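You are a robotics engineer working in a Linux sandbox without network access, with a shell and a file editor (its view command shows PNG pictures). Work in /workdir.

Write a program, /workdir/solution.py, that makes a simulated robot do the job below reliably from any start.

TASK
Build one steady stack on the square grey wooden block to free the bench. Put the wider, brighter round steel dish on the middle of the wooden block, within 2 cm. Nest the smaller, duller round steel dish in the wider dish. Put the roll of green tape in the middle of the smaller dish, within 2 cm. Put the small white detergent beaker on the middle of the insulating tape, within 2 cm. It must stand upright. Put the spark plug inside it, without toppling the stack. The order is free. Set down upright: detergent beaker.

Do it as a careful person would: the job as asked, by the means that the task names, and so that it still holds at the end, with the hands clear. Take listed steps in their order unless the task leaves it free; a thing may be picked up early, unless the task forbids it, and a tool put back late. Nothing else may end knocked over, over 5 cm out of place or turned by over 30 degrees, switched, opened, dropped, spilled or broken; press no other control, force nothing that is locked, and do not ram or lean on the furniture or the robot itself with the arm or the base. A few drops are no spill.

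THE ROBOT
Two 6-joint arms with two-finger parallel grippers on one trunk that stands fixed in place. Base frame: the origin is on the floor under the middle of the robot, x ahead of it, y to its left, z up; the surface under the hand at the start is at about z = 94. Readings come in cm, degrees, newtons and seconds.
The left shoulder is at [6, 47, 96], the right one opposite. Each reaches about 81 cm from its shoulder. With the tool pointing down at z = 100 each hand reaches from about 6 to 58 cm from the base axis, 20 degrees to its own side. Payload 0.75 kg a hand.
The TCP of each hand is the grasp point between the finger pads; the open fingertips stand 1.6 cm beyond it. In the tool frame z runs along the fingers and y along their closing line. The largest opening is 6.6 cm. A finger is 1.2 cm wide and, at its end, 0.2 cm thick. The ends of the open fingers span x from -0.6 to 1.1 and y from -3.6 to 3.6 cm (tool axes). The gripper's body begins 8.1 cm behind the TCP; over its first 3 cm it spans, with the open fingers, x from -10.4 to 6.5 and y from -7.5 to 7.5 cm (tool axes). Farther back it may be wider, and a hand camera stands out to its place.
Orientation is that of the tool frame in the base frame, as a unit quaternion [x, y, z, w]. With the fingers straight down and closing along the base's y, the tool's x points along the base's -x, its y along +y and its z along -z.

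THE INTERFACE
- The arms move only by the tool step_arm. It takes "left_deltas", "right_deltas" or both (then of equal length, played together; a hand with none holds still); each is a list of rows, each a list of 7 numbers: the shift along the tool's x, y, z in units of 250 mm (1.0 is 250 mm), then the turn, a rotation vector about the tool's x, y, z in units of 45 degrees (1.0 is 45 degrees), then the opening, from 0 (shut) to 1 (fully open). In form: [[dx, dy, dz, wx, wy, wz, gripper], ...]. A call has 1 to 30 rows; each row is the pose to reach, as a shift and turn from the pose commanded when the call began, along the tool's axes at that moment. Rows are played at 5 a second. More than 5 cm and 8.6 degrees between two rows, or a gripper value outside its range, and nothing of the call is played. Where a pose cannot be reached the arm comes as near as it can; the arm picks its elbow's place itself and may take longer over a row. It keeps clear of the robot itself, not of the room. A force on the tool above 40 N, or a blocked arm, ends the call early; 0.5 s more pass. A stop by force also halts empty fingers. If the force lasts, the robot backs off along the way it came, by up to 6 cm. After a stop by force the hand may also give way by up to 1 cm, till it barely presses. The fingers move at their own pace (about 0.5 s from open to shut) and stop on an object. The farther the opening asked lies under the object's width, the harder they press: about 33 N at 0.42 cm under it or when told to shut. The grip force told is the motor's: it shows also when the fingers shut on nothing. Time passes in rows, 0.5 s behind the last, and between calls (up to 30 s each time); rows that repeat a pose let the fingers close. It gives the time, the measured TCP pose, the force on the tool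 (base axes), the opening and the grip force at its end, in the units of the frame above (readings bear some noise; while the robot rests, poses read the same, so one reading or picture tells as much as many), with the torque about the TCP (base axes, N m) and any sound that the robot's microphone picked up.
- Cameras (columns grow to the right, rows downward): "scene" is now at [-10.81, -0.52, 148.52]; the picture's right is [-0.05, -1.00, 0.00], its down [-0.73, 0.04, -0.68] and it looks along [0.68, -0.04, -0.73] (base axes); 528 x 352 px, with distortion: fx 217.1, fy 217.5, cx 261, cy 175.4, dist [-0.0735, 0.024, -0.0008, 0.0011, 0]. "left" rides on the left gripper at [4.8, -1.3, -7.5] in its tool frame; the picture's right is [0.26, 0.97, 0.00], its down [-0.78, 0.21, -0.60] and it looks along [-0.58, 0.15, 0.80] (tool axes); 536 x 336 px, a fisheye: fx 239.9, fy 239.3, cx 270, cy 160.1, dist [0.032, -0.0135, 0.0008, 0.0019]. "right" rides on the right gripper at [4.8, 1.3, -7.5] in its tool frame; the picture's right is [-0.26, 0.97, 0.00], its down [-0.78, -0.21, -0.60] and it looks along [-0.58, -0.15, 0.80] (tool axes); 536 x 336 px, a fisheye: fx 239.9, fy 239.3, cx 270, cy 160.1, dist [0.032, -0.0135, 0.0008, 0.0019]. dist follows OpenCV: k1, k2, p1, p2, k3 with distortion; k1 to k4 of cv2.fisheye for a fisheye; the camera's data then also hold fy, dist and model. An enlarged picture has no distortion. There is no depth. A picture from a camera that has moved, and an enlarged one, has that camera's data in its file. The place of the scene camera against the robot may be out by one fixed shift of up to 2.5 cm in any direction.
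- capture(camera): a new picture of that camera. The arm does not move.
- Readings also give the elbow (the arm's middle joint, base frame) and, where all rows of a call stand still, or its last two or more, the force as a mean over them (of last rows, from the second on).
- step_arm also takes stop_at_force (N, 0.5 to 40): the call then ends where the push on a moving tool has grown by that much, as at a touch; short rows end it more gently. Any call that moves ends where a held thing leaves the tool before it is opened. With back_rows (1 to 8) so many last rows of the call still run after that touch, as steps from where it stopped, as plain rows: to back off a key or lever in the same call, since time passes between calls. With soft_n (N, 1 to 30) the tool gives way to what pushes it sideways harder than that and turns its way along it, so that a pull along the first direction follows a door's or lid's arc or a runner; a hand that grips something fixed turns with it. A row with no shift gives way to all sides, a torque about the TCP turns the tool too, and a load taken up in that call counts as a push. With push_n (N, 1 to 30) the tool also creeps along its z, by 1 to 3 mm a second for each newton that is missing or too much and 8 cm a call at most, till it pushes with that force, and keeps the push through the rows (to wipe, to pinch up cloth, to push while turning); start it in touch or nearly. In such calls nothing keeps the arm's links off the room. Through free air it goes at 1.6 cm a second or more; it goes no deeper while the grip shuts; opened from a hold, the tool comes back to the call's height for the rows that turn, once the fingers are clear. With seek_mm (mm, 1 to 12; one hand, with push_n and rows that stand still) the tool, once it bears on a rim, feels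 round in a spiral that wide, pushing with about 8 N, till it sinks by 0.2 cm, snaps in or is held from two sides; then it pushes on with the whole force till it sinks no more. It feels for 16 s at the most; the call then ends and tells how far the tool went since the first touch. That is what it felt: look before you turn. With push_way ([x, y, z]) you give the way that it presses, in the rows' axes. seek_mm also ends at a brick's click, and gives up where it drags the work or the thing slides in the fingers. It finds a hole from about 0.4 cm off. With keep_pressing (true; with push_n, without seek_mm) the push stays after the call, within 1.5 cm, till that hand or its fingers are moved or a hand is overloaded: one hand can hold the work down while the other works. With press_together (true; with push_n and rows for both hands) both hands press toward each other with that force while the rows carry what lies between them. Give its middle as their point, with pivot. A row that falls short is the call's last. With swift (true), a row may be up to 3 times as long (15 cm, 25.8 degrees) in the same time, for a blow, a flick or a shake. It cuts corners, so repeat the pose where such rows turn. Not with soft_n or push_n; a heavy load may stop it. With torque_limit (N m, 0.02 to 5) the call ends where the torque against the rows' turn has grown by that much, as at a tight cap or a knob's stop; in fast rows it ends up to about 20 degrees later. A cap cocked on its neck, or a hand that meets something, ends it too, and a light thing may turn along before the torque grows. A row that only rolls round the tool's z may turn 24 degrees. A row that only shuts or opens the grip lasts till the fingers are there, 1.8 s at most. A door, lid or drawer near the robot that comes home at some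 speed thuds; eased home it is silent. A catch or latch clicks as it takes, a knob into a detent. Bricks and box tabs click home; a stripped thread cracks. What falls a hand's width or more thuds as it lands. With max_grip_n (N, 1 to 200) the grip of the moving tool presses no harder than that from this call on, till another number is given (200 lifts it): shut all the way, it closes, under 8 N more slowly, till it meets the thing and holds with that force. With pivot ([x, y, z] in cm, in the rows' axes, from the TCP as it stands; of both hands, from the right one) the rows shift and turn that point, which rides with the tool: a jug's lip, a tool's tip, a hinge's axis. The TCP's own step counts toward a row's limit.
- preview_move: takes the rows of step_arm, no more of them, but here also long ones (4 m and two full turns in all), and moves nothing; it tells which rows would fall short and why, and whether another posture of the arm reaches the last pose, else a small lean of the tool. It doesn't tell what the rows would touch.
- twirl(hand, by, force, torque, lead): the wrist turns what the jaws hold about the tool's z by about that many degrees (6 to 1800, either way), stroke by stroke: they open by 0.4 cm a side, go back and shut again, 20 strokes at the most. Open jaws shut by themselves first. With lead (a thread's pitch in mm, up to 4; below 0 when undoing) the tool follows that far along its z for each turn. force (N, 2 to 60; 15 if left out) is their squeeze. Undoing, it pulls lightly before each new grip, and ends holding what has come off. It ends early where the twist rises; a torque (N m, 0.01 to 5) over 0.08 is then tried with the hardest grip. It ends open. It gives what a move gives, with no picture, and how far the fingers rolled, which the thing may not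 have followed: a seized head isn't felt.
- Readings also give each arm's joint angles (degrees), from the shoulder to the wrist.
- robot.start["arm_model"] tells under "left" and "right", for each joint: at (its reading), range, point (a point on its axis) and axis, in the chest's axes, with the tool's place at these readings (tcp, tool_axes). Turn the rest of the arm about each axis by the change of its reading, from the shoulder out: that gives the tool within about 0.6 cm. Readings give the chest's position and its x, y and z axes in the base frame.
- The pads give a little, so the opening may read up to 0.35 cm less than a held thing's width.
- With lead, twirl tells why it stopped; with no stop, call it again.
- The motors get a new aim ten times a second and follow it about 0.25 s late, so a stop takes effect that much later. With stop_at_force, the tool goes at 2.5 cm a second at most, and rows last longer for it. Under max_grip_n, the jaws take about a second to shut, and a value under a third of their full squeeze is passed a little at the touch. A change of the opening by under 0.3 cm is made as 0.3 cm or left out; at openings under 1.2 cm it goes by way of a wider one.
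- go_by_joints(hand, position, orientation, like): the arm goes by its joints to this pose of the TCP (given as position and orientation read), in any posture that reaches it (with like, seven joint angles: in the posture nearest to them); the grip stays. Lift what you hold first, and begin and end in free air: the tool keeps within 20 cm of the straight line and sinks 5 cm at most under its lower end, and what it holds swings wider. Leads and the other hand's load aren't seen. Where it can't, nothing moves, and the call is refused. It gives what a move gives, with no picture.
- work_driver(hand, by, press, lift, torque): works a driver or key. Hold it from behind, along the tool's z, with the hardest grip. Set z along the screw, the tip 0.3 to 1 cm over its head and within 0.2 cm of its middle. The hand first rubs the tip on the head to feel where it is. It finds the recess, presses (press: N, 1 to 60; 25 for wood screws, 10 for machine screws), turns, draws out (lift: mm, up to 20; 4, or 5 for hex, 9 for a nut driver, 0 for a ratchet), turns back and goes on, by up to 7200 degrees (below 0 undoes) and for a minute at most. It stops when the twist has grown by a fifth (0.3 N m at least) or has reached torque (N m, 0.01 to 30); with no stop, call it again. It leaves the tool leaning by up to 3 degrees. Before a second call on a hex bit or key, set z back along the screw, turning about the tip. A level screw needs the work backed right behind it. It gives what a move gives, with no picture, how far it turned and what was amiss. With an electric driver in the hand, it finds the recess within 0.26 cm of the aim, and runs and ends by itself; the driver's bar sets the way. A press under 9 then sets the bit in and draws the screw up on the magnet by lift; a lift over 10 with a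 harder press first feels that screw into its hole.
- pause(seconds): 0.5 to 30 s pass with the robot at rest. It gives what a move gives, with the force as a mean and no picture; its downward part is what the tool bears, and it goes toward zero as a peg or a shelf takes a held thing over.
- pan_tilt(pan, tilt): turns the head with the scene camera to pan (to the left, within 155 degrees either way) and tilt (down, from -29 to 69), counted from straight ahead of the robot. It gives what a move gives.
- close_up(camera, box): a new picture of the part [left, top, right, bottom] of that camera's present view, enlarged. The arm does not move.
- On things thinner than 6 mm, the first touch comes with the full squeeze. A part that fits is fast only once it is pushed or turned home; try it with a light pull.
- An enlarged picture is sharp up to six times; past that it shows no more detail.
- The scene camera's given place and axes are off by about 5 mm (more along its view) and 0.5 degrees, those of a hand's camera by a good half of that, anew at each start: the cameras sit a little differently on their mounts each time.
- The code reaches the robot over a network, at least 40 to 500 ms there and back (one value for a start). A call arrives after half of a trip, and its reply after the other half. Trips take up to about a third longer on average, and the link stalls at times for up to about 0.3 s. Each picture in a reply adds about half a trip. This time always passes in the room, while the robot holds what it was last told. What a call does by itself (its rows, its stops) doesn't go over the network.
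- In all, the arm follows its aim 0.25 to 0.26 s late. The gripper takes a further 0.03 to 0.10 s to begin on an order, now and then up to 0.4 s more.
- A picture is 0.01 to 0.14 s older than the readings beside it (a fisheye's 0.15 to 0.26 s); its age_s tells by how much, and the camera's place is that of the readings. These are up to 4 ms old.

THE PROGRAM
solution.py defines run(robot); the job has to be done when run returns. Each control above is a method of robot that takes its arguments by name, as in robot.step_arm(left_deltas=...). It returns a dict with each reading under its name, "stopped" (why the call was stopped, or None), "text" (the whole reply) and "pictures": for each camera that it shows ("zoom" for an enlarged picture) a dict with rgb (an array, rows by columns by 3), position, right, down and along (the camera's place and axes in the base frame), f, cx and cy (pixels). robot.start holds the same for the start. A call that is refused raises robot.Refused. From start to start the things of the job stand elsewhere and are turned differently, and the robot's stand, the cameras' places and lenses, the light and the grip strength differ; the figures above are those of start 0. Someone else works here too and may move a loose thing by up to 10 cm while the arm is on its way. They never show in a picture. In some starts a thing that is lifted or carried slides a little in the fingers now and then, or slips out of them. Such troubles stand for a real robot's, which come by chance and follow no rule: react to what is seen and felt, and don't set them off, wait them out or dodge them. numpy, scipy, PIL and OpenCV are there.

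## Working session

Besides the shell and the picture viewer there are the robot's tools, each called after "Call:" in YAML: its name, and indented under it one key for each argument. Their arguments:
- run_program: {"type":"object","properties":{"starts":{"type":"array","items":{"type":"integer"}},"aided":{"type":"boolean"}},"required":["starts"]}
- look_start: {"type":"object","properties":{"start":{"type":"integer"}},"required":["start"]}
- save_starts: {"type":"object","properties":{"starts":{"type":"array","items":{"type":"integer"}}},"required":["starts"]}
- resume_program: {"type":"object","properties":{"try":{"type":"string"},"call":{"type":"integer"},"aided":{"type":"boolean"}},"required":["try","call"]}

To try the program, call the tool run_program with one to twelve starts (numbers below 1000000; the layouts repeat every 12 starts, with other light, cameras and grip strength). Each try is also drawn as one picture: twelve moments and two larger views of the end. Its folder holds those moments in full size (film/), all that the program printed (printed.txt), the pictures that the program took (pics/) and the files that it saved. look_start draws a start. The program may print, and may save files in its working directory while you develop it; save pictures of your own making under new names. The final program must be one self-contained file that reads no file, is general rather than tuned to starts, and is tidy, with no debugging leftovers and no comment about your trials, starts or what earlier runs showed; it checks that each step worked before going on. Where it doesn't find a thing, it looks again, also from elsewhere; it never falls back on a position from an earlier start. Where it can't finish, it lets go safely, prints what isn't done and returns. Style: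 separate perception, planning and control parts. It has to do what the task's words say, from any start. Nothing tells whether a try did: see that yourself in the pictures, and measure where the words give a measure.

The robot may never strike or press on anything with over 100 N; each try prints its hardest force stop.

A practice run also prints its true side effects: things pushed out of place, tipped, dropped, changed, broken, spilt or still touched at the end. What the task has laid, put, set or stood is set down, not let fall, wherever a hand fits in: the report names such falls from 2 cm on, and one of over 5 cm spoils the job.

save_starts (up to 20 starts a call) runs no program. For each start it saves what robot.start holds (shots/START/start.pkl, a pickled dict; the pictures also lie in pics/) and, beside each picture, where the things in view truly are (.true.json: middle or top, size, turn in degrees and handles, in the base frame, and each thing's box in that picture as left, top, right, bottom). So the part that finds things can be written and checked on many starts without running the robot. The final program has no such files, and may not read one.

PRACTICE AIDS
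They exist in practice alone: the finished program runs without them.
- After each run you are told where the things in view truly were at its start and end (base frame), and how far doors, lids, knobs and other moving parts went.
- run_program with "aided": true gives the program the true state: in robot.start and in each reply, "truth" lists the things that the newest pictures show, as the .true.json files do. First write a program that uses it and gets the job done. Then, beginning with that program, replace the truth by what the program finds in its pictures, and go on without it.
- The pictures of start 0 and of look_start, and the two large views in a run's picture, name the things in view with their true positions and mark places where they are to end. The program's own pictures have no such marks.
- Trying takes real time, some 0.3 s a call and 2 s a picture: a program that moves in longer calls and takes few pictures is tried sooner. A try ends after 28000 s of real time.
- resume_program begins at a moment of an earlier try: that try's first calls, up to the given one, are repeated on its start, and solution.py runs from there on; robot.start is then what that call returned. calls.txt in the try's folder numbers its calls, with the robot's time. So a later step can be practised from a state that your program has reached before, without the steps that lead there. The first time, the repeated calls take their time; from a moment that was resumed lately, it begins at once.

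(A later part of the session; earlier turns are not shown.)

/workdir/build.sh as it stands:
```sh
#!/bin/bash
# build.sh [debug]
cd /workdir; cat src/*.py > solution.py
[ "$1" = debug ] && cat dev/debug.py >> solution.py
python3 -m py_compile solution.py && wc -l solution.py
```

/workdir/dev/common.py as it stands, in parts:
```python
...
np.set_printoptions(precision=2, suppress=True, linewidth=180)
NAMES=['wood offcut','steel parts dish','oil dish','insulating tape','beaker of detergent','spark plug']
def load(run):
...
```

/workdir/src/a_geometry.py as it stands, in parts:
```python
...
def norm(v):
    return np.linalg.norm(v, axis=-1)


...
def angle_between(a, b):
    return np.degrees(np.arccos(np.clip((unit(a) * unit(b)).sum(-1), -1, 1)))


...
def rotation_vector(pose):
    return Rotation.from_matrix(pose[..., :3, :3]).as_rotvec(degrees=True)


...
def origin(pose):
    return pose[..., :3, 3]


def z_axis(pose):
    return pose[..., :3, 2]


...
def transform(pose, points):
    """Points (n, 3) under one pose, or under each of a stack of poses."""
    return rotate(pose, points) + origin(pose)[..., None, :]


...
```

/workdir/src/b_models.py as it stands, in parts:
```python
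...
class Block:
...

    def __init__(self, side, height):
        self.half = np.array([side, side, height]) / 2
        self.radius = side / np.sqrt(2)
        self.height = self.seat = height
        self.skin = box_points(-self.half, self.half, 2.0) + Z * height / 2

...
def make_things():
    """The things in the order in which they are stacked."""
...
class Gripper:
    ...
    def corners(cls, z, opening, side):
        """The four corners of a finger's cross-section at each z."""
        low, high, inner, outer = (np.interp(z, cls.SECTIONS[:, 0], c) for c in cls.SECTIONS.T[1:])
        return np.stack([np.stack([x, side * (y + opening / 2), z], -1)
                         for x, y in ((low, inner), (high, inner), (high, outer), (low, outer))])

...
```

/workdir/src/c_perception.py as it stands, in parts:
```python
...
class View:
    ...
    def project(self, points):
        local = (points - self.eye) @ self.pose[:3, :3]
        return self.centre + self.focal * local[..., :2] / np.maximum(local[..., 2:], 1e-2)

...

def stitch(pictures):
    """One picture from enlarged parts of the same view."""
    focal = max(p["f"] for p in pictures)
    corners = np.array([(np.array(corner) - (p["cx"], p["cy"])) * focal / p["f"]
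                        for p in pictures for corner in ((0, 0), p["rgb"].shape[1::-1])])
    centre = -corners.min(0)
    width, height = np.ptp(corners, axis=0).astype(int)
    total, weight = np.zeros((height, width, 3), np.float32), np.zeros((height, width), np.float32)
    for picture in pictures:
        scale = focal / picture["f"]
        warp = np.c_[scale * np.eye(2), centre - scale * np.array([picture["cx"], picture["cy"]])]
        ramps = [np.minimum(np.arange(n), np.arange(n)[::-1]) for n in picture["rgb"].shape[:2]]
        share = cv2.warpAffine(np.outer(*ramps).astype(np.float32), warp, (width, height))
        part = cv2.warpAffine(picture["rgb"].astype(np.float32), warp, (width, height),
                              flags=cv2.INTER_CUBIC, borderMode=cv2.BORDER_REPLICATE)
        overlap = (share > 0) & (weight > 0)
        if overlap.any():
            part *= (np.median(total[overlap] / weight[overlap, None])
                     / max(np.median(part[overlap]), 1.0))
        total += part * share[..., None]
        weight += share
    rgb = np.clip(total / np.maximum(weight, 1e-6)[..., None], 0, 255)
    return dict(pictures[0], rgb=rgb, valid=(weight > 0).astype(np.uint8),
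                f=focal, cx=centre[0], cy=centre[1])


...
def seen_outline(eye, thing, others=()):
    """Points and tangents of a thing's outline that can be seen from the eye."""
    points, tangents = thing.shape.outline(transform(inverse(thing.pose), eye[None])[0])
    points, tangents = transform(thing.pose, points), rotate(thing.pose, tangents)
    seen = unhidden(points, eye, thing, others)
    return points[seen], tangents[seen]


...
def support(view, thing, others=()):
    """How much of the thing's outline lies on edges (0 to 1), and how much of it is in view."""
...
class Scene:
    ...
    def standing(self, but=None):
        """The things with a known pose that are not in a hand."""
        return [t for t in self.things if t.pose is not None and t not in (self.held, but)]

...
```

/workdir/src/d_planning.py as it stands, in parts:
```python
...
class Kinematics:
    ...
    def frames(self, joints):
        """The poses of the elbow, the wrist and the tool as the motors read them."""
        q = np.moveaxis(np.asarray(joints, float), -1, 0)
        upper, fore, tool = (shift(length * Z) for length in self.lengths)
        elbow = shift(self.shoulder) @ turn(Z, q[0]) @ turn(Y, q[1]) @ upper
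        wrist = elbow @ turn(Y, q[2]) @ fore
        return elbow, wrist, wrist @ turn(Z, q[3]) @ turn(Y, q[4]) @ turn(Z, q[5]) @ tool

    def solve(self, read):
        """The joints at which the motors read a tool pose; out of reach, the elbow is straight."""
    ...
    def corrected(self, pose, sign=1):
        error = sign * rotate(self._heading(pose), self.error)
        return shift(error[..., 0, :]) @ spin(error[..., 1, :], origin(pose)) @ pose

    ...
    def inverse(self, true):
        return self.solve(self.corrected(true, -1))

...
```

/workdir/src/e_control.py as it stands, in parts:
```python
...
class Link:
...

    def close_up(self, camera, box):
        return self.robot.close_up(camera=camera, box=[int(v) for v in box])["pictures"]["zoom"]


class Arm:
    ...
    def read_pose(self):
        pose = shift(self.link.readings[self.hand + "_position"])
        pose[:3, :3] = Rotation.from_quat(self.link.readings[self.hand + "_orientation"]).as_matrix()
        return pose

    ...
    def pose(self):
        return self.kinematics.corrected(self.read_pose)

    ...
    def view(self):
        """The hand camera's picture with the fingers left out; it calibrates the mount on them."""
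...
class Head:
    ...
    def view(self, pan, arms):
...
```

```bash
cd dev; OMP_NUM_THREADS=1 python3 p1.py 0 1 2 3 4 5 > /tmp/o1 & OMP_NUM_THREADS=1 python3 p1.py 6 7 8 9 10 11 >/tmp/o2; wait; cat /tmp/o1 /tmp/o2
```

```text
0 wide dish  r cost 0.0 (style 0.0 place 0.0) tilt 16/16 [ 21.  23.  81.   6.  91. 112.] [ 72.  30.  61. -16.  93.  12.] 0.0s 
0 small dish l cost 2.5 (style 0.6 place 2.0) tilt 32/32 [-32.  37.  65. -25.  98. -74.] [-69.  37.  53.  17.  63. 124.] 0.1s 
0 tape       l cost 6.1 (style 0.6 place 3.6) tilt 30/30 [-53.  55.  36.  18.  64. 143.] [-68.  45.  41.  10.  65. 160.] 0.0s 
0 beaker     r cost 0.0 (style 0.0 place 0.0) tilt 30/30 [ 30.  35.  62.  28.  70. 112.] [ 70.  24.  62. -30.  94. -92.] 0.0s 
0 spark plug l cost 7.7 (style 0.6 place 7.2) tilt 20/48 [-54.  28.  77.  11.  58. -32.] [-72.  38.  44.  20.  53. 152.] 0.5s (array([ 0.4, -0.5,  5.5]), 22)
1 wide dish  l cost 0.6 (style 0.6 place 0.0) tilt 34/34 [ -60.   48.   47.  -14.   54. -124.] [-16.  19.  83. -29.  96. -30.] 0.1s 
1 small dish l cost 2.0 (style 0.0 place 2.0) tilt 11/11 [-15.  36.  61.   0.  94.  92.] [-26.  28.  61. -10.  95.  24.] 0.1s 
1 tape       l cost 3.4 (style 0.0 place 0.5) tilt 0/0 [-32.  45.  48.   0.  87. 147.] [-38.  16.  79.   0.  85. 122.] 0.1s 
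1 beaker     l cost 0.7 (style 0.0 place 0.0) tilt 30/30 [-50.  39.  54.  19.  63. -41.] [-25.  13.  76. -29.  84.  76.] 0.0s 
1 spark plug l cost 6.8 (style 0.6 place 5.1) tilt 20/44 [-25.  48.  44.  18.  96.  66.] [-54.   3.  90.  39.  64. -64.] 0.3s (array([0.4, 0. , 5.1]), 26)
2 wide dish  r cost 0.0 (style 0.0 place 0.0) tilt 16/16 [ 18. -11. 118. -16.  67. -19.] [ 63.  27.  65. -13.  97.  33.] 0.0s 
2 small dish r cost 2.2 (style 0.0 place 2.0) tilt 11/11 [ 61.  45.  45.  -4.  79. -69.] [59. 27. 63. -9. 97. 38.] 0.2s 
2 tape       r cost 1.8 (style 0.0 place 0.5) tilt 0/0 [32. 38. 59. -0. 83. 86.] [ 45.  18.  76.  -0.  86. 125.] 0.1s 
2 beaker     r cost 0.0 (style 0.0 place 0.0) tilt 30/30 [ 8. 20. 84. 31. 72. 93.] [ 64.  17.  72. -29.  98. -79.] 0.0s 
2 spark plug NONE
3 wide dish  l cost 1.0 (style 1.0 place 0.0) tilt 43/43 [-59.  48.  49. -20.  43.  53.] [-49.   6. 102. -17.  32.  48.] 0.1s 
3 small dish l cost 2.0 (style 0.0 place 2.0) tilt 11/11 [-0. 38. 57. -9. 91. 37.] [-33.  31.  57. -11.  90. -13.] 0.1s 
3 tape       l cost 0.5 (style 0.0 place 0.5) tilt 0/0 [-24.  43.  51.   0.  86. -86.] [-44.  33.  56.   0.  92. -74.] 0.1s 
3 beaker     l cost 0.4 (style 0.2 place 0.0) tilt 40/40 [ -22.   48.   44.  -39.   76. -104.] [-29.  28.  60. -40.  86. -98.] 0.0s 
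3 spark plug l cost 6.9 (style 0.6 place 5.1) tilt 22/44 [-24.  53.  37.  22.  89.  64.] [-58.  20.  70.  39.  69. -66.] 0.2s (array([0.4, 0. , 5.1]), 26)
4 wide dish  l cost 0.3 (style 0.1 place 0.0) tilt 19/19 [ -62.   47.   44.   -2.   71. -116.] [-33.  31.  61. -18.  95. -12.] 0.1s 
4 small dish l cost 2.0 (style 0.0 place 2.0) tilt 11/11 [-22.  28.  74.  -2.  90.  80.] [-37.  28.  61. -11.  90.  -7.] 0.1s 
4 tape       l cost 0.5 (style 0.0 place 0.5) tilt 0/0 [-29.  43.  52.   0.  86. -29.] [-46.  33.  56.   0.  92.  -6.] 0.1s 
4 beaker     l cost 1.3 (style 0.5 place 0.0) tilt 50/50 [-26.  50.  45. -50.  76. -95.] [-70.  26.  69.  50.  87.  87.] 0.1s 
4 spark plug l cost 3.2 (style 0.0 place 2.8) tilt 36/32 [ -3.  30.  81. -38.  70. -82.] [-60.  20.  65.  28.  79. -61.] 0.4s (array([0.4, 0. , 4.6]), 22)
5 wide dish  l cost 0.0 (style 0.0 place 0.0) tilt 16/16 [-55.  41.  53.  -3.  70. -79.] [-34.  33.  57. -15.  95.  15.] 0.0s 
5 small dish l cost 2.0 (style 0.0 place 2.0) tilt 11/11 [-24.  36.  61.   2.  94. 100.] [-37.  31.  57. -11.  95.  12.] 0.1s 
5 tape       l cost 0.7 (style 0.0 place 0.5) tilt 0/0 [-30.  41.  54.   0.  85. -46.] [-47.  25.  66.   0.  88. -37.] 0.2s 
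5 beaker     l cost 0.5 (style 0.2 place 0.0) tilt 40/40 [ -27.   49.   42.  -38.   76. -105.] [-65.   9.  86.  36.  64. 116.] 0.0s 
5 spark plug l cost 3.8 (style 0.0 place 3.8) tilt 36/28 [-15.  17.  98.  14.  30. -23.] [-60.  17.  69.  24.  81. 119.] 0.5s (array([0.4, 0. , 4.8]), 26)
6 wide dish  l cost 0.0 (style 0.0 place 0.0) tilt 16/16 [-59.  40.  54.  -1.  70. -87.] [-23.  26.  66. -13.  97.  36.] 0.0s 
6 small dish l cost 2.0 (style 0.0 place 2.0) tilt 11/11 [ -2.  23.  80.   5.  86. 116.] [-24.   4.  92. -10.  80. -23.] 0.2s 
6 tape       l cost 0.5 (style 0.0 place 0.5) tilt 0/0 [-12.  19.  88.   0.  73. -31.] [-38.  18.  77.  -0.  85.  62.] 0.2s 
6 beaker     l cost 0.0 (style 0.0 place 0.0) tilt 30/30 [-21.  42.  51. -30.  87. -91.] [-22.  16.  72. -29. 100. -75.] 0.0s 
6 spark plug l cost 6.4 (style 0.6 place 5.1) tilt 22/44 [ 11.  48.  45. -21.  95. -41.] [-56.  -4.  97.  40.  65. -66.] 0.3s (array([0.4, 0. , 5.1]), 26)
7 wide dish  l cost 0.0 (style 0.0 place 0.0) tilt 16/16 [  4.  39.  56. -15.  79. -23.] [ 11.  11.  87.   6.  97. 111.] 0.0s 
7 small dish l cost 2.0 (style 0.0 place 2.0) tilt 11/11 [ 63.  25.  77.   6.  87. 123.] [ 43. -25. 116.  -9.  83. -36.] 0.2s 
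7 tape       l cost 0.6 (style 0.0 place 0.5) tilt 0/0 [29. 26. 78. -0. 76. 48.] [ 21.  -6. 103.  -0.  83. 101.] 0.2s 
7 beaker     l cost 0.0 (style 0.0 place 0.0) tilt 30/30 [ 31.  35.  62. -29.  92. -73.] [  49.  -20.  108.  -29.   86. -101.] 0.0s 
7 spark plug l cost 4.6 (style 0.0 place 2.8) tilt 37/32 [24. 30. 80. 33. 88. 74.] [ 37. -27. 110. -20.  72.  39.] 0.4s (array([0.4, 0. , 4.6]), 22)
8 wide dish  l cost 0.3 (style 0.2 place 0.0) tilt 25/25 [-54.  44.  49. -12.  64.  69.] [-29.   6.  94. -26.  78. 129.] 0.1s 
8 small dish l cost 2.0 (style 0.0 place 2.0) tilt 11/11 [-5. 20. 85. -5. 85. 62.] [-34.  11.  84.  -9.  79. -33.] 0.1s 
8 tape       l cost 0.6 (style 0.0 place 0.5) tilt 0/0 [-26.  42.  54.   0.  85. -32.] [-42.  22.  71.   0.  87. -12.] 0.1s 
8 beaker     l cost 0.0 (style 0.0 place 0.0) tilt 30/30 [-34.  40.  53.  -9.  58.  18.] [-32.  23.  63. -30.  98.  95.] 0.0s 
8 spark plug l cost 4.3 (style 0.1 place 3.9) tilt 28/36 [-27.  46.  51.  20. 102.  47.] [-59.   9.  80.  32.  73. -63.] 0.4s (array([0.4, 0. , 4.8]), 26)
9 wide dish  l cost 0.0 (style 0.0 place 0.0) tilt 16/16 [-67.  41.  52.   2.  70. -96.] [-36.  30.  61. -15.  96.  23.] 0.0s 
9 small dish l cost 2.0 (style 0.0 place 2.0) tilt 11/11 [  3.  11.  96. -10.  78.  31.] [-41.   8.  87.  -8.  77. -40.] 0.1s 
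9 tape       l cost 0.7 (style 0.1 place 0.7) tilt 10/10 [-30.  40.  57.  -8.  77.  52.] [-55.  15.  81.   9.  80. -66.] 0.1s 
9 beaker     l cost 0.1 (style 0.0 place 0.0) tilt 30/30 [-31.  44.  47. -30.  87. -94.] [-65.   8.  83.  25.  73. 121.] 0.0s 
9 spark plug l cost 6.7 (style 0.1 place 5.0) tilt 30/36 [-32.   9. 106.  19.  40. -56.] [-68.  10.  79.  34.  77. 109.] 0.4s (array([0.4, 0. , 5.1]), 26)
10 wide dish  l cost 1.3 (style 1.0 place 0.0) tilt 43/43 [-62.  53.  41.  -7.  44.  34.] [-50. -17. 122.  22.  36.  -8.] 0.1s 
10 small dish l cost 2.0 (style 0.0 place 2.0) tilt 11/11 [ 20.   2. 106. -12.  72.   4.] [-15.   3.  93. -11.  81. -13.] 0.2s 
10 tape       l cost 0.6 (style 0.0 place 0.5) tilt 0/0 [-23.  44.  50.   0.  86. -26.] [-34.  12.  84.  -0.  84. 126.] 0.1s 
10 beaker     l cost 0.0 (style 0.0 place 0.0) tilt 30/30 [-43.  39.  54. -24.  67.  53.] [-48.   9.  81.  30.  94. -96.] 0.0s 
10 spark plug l cost 11.9 (style 1.6 place 9.7) tilt 22/84 [-11.  44.  52. -21.  92. 139.] [ -64.   12.  101.   79.  101. -115.] 0.1s (array([0.1, 0.1, 6. ]), 154)
11 wide dish  l cost 0.0 (style 0.0 place 0.0) tilt 16/16 [-56.  29.  72.  -3.  63. -80.] [-24.  31.  59. -15.  94.  16.] 0.0s 
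11 small dish l cost 2.0 (style 0.0 place 2.0) tilt 11/11 [ 13.  23.  80. -11.  80.  18.] [-28.  16.  78. -10.  81. -27.] 0.1s 
11 tape NONE
11 beaker     l cost 1.8 (style 0.0 place 0.0) tilt 30/30 [-51.  44.  46.  21.  68. -46.] [-28.  15.  74. -27.  78.  64.] 0.1s 
11 spark plug l cost 6.0 (style 0.0 place 2.8) tilt 37/32 [-25.  -1. 121.  21.  25. 132.] [-50.  12.  75.  25.  72. -53.] 0.5s (array([0.4, 0. , 4.6]), 22)
```

```bash
cd /workdir; cat > dev/debug.py <<'E'


# ---------------------------------------------------------------- development only
import pickle, time, traceback
np.set_printoptions(precision=2, suppress=True, linewidth=200)
_NAMES = ['wood offcut','steel parts dish','oil dish','insulating tape','beaker of detergent','spark plug']
_S = dict(n=0, truth={}, t0=time.time(), views=[])
def _log(*a):
    with open('log.txt','a') as f: print(*a, file=f)
def _wrap(cls, name):
    def deco(f):
        old = getattr(cls, name); setattr(cls, name, lambda *a, **k: f(old, *a, **k))
    return deco
def _truth(t):
    i = [x.name for x in make_things()].index(t.name); T = _S['truth'].get(_NAMES[i])
    if T is None or t.pose is None: return ''
    mid = transform(t.pose, np.array([[0,0,0 if i==5 else t.shape.height/2]]))[0]
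    return f" err{mid-np.array(T['centre'])} tilt{angle_between(z_axis(t.pose),Z):.0f}/{T.get('tilt',0):.0f}"
def _draw(view, things, label, k=1):
    img = (255*(view.colour/255)**.8*(.65+.35*view.clear[...,None])).astype(np.uint8).copy()
    for t in things:
        if t.pose is None: continue
        for u,v in np.clip(view.project(seen_outline(view.eye,t,things)[0]),-99,3000):
            cv2.circle(img,(int(round(u*16)),int(round(v*16))),12,(255,0,0),-1,cv2.LINE_AA,4)
    _S['n'] += 1
    cv2.putText(img,f"{_S['n']} {label}",(4,18),0,.6,(255,255,0),2)
    cv2.imwrite(f"v{_S['n']:03d}.jpg", img[...,::-1], [cv2.IMWRITE_JPEG_QUALITY,88])
@_wrap(Link,'close_up')
def _(old, self, camera, box):
    r = self.robot.close_up(camera=camera, box=[int(v) for v in box]); _S['calls']=_S.get('calls',0)+1
    for t in r.get('truth',[]): _S['truth'][t['name']] = t
    return r['pictures']['zoom']
@_wrap(Link,'act')
def _(old, self, control, **k):
    _S['calls']=_S.get('calls',0)+1
    return old(self, control, **k)
@_wrap(Arm,'view')
def _(old, self):
    had = self.mount_error is not None
    v = old(self); _S['view'] = v; _S['vpose'] = v.pose.copy(); _S['vclear']=v.clear.copy()
    if not had: _log('  mount', self.hand, self.mount_error)
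    return v
@_wrap(Head,'view')
def _(old, self, *a):
    v = old(self, *a); _S['view'] = v; return v
@_wrap(Job,'scan')
def _(old, self, *a, **k):
    r = old(self, *a, **k); _draw(_S['view'], self.scene.things, 'scan')
    _log(f"#{_S['n']} scan", *[f'\n     {t.name} {t.place if t.pose is not None else None} {support(_S["view"],t,self.scene.standing())[0] if t.pose is not None else 0:.2f}{_truth(t)}' for t in self.scene.things])
    return r
@_wrap(Job,'look')
def _(old, self, arm, *a, **k):
    seen = []; t0 = time.time(); _S['view'] = None
    before = dict(poses=[t.pose for t in self.scene.things], doubts=[t.doubt for t in self.scene.things], held=self.scene.held and self.scene.things.index(self.scene.held), tool=arm.pose, width=arm.width)
    try:
        r = old(self, arm, *a, **k); seen = r[1]; return r
    finally:
        v = _S['view']; sc = self.scene
        if v is not None:
            clear = v.clear; v.clear = _S['vclear']; v._fields = {}
            _draw(v, sc.things, arm.hand)
            pickle.dump(dict(before, png=cv2.imencode('.png',v.colour.astype(np.uint8))[1], f=v.focal, c=v.centre, pose=_S['vpose'], after=v.pose, after_poses=[t.pose for t in sc.things], truth=dict(_S['truth'])), open(f"v{_S['n']:03d}.pkl",'wb'))
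            out = f"#{_S['n']} look c{_S['calls']} {time.time()-t0:.1f}s bias {arm.kinematics.error.ravel()}"
            for t in sc.things:
                if t.pose is None: continue
                s, share = support(v, t, sc.standing())
                if share > .1: out += f"\n     {'H' if t is sc.held else '+' if t in seen else '-'} {t.name[:6]} {s:.2f}@{share:.2f}{_truth(t)}"
                if t is sc.held: out += f" grasp {origin(self.grasp.pose)} {z_axis(self.grasp.pose)}"
            _log(out); v.clear = clear; v._fields = {}
@_wrap(Arm,'follow')
def _(old, self, corners, pace, *a, **k):
    try: old(self, corners, pace, *a, **k)
    finally:
        r = self.link.readings; want = self.kinematics.frames(corners[-1])[2]
        _log(f"  c{_S['calls']} t{r['time_s']:.0f} {self.hand[0]} to {origin(self.kinematics.corrected(want))} miss {origin(self.read_pose)-origin(want)} {norm(rotation_vector(self.read_pose@inverse(want))):.1f} F{np.round(r[self.hand+'_force'])} w{self.width} trail {np.round(self.joints-self.kinematics.solve(self.command),1)}", r['stopped'] or '', *[f'{k}: {r[k]}' for k in r if 'sound' in k or 'heard' in k])
@_wrap(Arm,'grip')
def _(old, self, *a, **k):
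    p = self.read_pose
    try: old(self, *a, **k)
    finally:
        r = self.link.readings
        _log(f"  c{_S['calls']} grip {a} w{self.width} f{r[self.hand+'_finger_force']} moved {origin(self.read_pose)-origin(p)} F{np.round(r[self.hand+'_force'])}", r['stopped'] or '', *[f'{k}: {r[k]}' for k in r if 'sound' in k or 'heard' in k])
@_wrap(Job,'pick')
def _(old, self, arm, thing, grasp):
    _log(f'== pick {thing.name} {arm.hand} cost {grasp.cost:.1f} q {np.round(arm.kinematics.inverse(thing.pose@grasp.pose))} grasp {origin(grasp.pose)} {z_axis(grasp.pose)}'); return old(self, arm, thing, grasp)
@_wrap(Job,'place')
def _(old, self, arm, thing, *a):
    _log(f'== place {thing.name}'); return old(self, arm, thing, *a)
@_wrap(Setback,'__init__')
def _(old, self, *a):
    _log('!! setback', *a); _S.setdefault('setbacks',[]).append(f"#{_S['n']} {a[0][:70]}"); old(self, *a)
_run = run
def run(robot):
    try: _run(robot)
    except Exception:
        _log(traceback.format_exc()); print(traceback.format_exc()[-400:])
    print('real %.0f s, %d looks' % (time.time()-_S['t0'], _S['n']), *_S.get('setbacks',[])[:8], sep='; ')
E
./build.sh debug
```

```text
1376 solution.py
```

Call:
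run_program:
  starts: [9,5]
  aided: true

```text
start 9: the program ran to its end; ended at 211 s after 112 calls; force stops 0; side effects: none; picture: runs/007_start9/film.png
truly, at the start (base frame, cm): steel parts dish middle [31.6, -10.4, 96.1], turned 119.0 degrees; wood offcut middle [31.2, 14.2, 96.5], turned 100.0 degrees; oil dish middle [35.6, 39.9, 95.7], turned -26.0 degrees; insulating tape middle [47.0, 19.0, 94.9], turned -90.0 degrees; beaker of detergent middle [45.2, 10.8, 97.8], turned -26.0 degrees; spark plug middle [44.6, 28.6, 95.2], turned -170.0 degrees; plastic water pitcher middle [37.5, -76.5, 103.3], turned 0.0 degrees; cork-lined clutch plate middle [58.0, -44.0, 94.2], turned -60.0 degrees; cork-lined clutch plate middle [59.0, -55.5, 94.2], turned -78.0 degrees; empty clutch basket middle [59.0, -31.5, 96.6], turned -90.0 degrees
truly, at the end (base frame, cm): steel parts dish middle [31.4, 14.4, 101.1], turned 132.0 degrees; wood offcut middle [31.2, 14.2, 96.5], turned 100.0 degrees; oil dish middle [31.5, 14.4, 102.1], turned -133.0 degrees; insulating tape middle [31.6, 14.2, 101.7], turned -51.0 degrees; beaker of detergent middle [31.7, 14.3, 106.5], turned -39.0 degrees; spark plug middle [32.5, 14.7, 106.8], turned 38.0 degrees; plastic water pitcher middle [37.5, -76.5, 103.3], turned 0.0 degrees; cork-lined clutch plate middle [58.0, -44.0, 94.2], turned -60.0 degrees; cork-lined clutch plate middle [59.0, -55.5, 94.2], turned -78.0 degrees; empty clutch basket middle [59.0, -31.5, 96.6], turned -90.0 degrees
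real 334 s, 37 looks

start 5: the program ran to its end; ended at 175 s after 104 calls; force stops 0; side effects: clutch basket is still touched; picture: runs/007_start5/film.png
truly, at the start (base frame, cm): steel parts dish middle [39.0, -5.9, 96.1], turned 104.0 degrees; wood offcut middle [34.5, 13.3, 96.5], turned -95.0 degrees; oil dish middle [41.5, 33.3, 95.7], turned 106.0 degrees; insulating tape middle [49.6, 19.7, 94.9], turned 26.0 degrees; beaker of detergent middle [51.8, 9.4, 97.8], turned -57.0 degrees; spark plug middle [54.5, 36.7, 95.2], turned 177.0 degrees; plastic water pitcher middle [42.5, -76.5, 103.3], turned 0.0 degrees; cork-lined clutch plate middle [63.0, -44.0, 94.2], turned -60.0 degrees; cork-lined clutch plate middle [64.0, -55.5, 94.2], turned -78.0 degrees; empty clutch basket middle [64.0, -31.5, 96.6], turned -90.0 degrees
truly, at the end (base frame, cm): steel parts dish middle [34.2, 13.3, 101.1], turned 111.0 degrees; wood offcut middle [34.5, 13.3, 96.5], turned -95.0 degrees; oil dish middle [34.0, 13.4, 102.1], turned -167.0 degrees; insulating tape middle [34.1, 13.4, 101.7], turned 99.0 degrees; beaker of detergent middle [34.1, 13.5, 106.5], turned -61.0 degrees; spark plug middle [54.5, 36.7, 95.2], turned 177.0 degrees; empty clutch basket middle [64.6, -31.8, 96.6], turned -89.0 degrees; oiling brush middle [56.9, -11.5, 94.7], turned 90.0 degrees; tumbler middle [77.5, -34.5, 98.6], turned -90.0 degrees; steel wash tray middle [67.5, -10.5, 97.7], turned -90.0 degrees; cork-lined clutch plate middle [63.0, -44.0, 94.2], turned -60.0 degrees; new toothed clutch plate middle [76.5, -46.0, 94.1], turned -90.0 degrees; cork-lined clutch plate middle [64.0, -55.5, 94.2], turned -78.0 degrees; degreaser spray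 middle [90.0, -36.5, 107.5], turned -70.0 degrees; degreaser spray trigger middle [88.7, -33.1, 116.5], turned to -0.0 degrees (shut 0.0, open 20.0); burnt head gasket middle [83.5, -58.0, 94.1], turned -90.0 degrees
truly, parts that move: degreaser spray trigger turns from 0 (shut) to 20 (open) degrees: -0 at the start, -0 to -0 on the way, -0 at the end
 thing, grasp)
                                                                                                                                                                                       ~~~^^^^^^^^^^^^^^^^^^^^^^^^^
  File "solution.py", line 1236, in pick
    raise Setback(f"the fingers did not close on the {thing.name}")
<run_path>.Setback: the fingers did not close on the spark plug

real 287 s, 33 looks; #33 the fingers did not close on the spark plug
```

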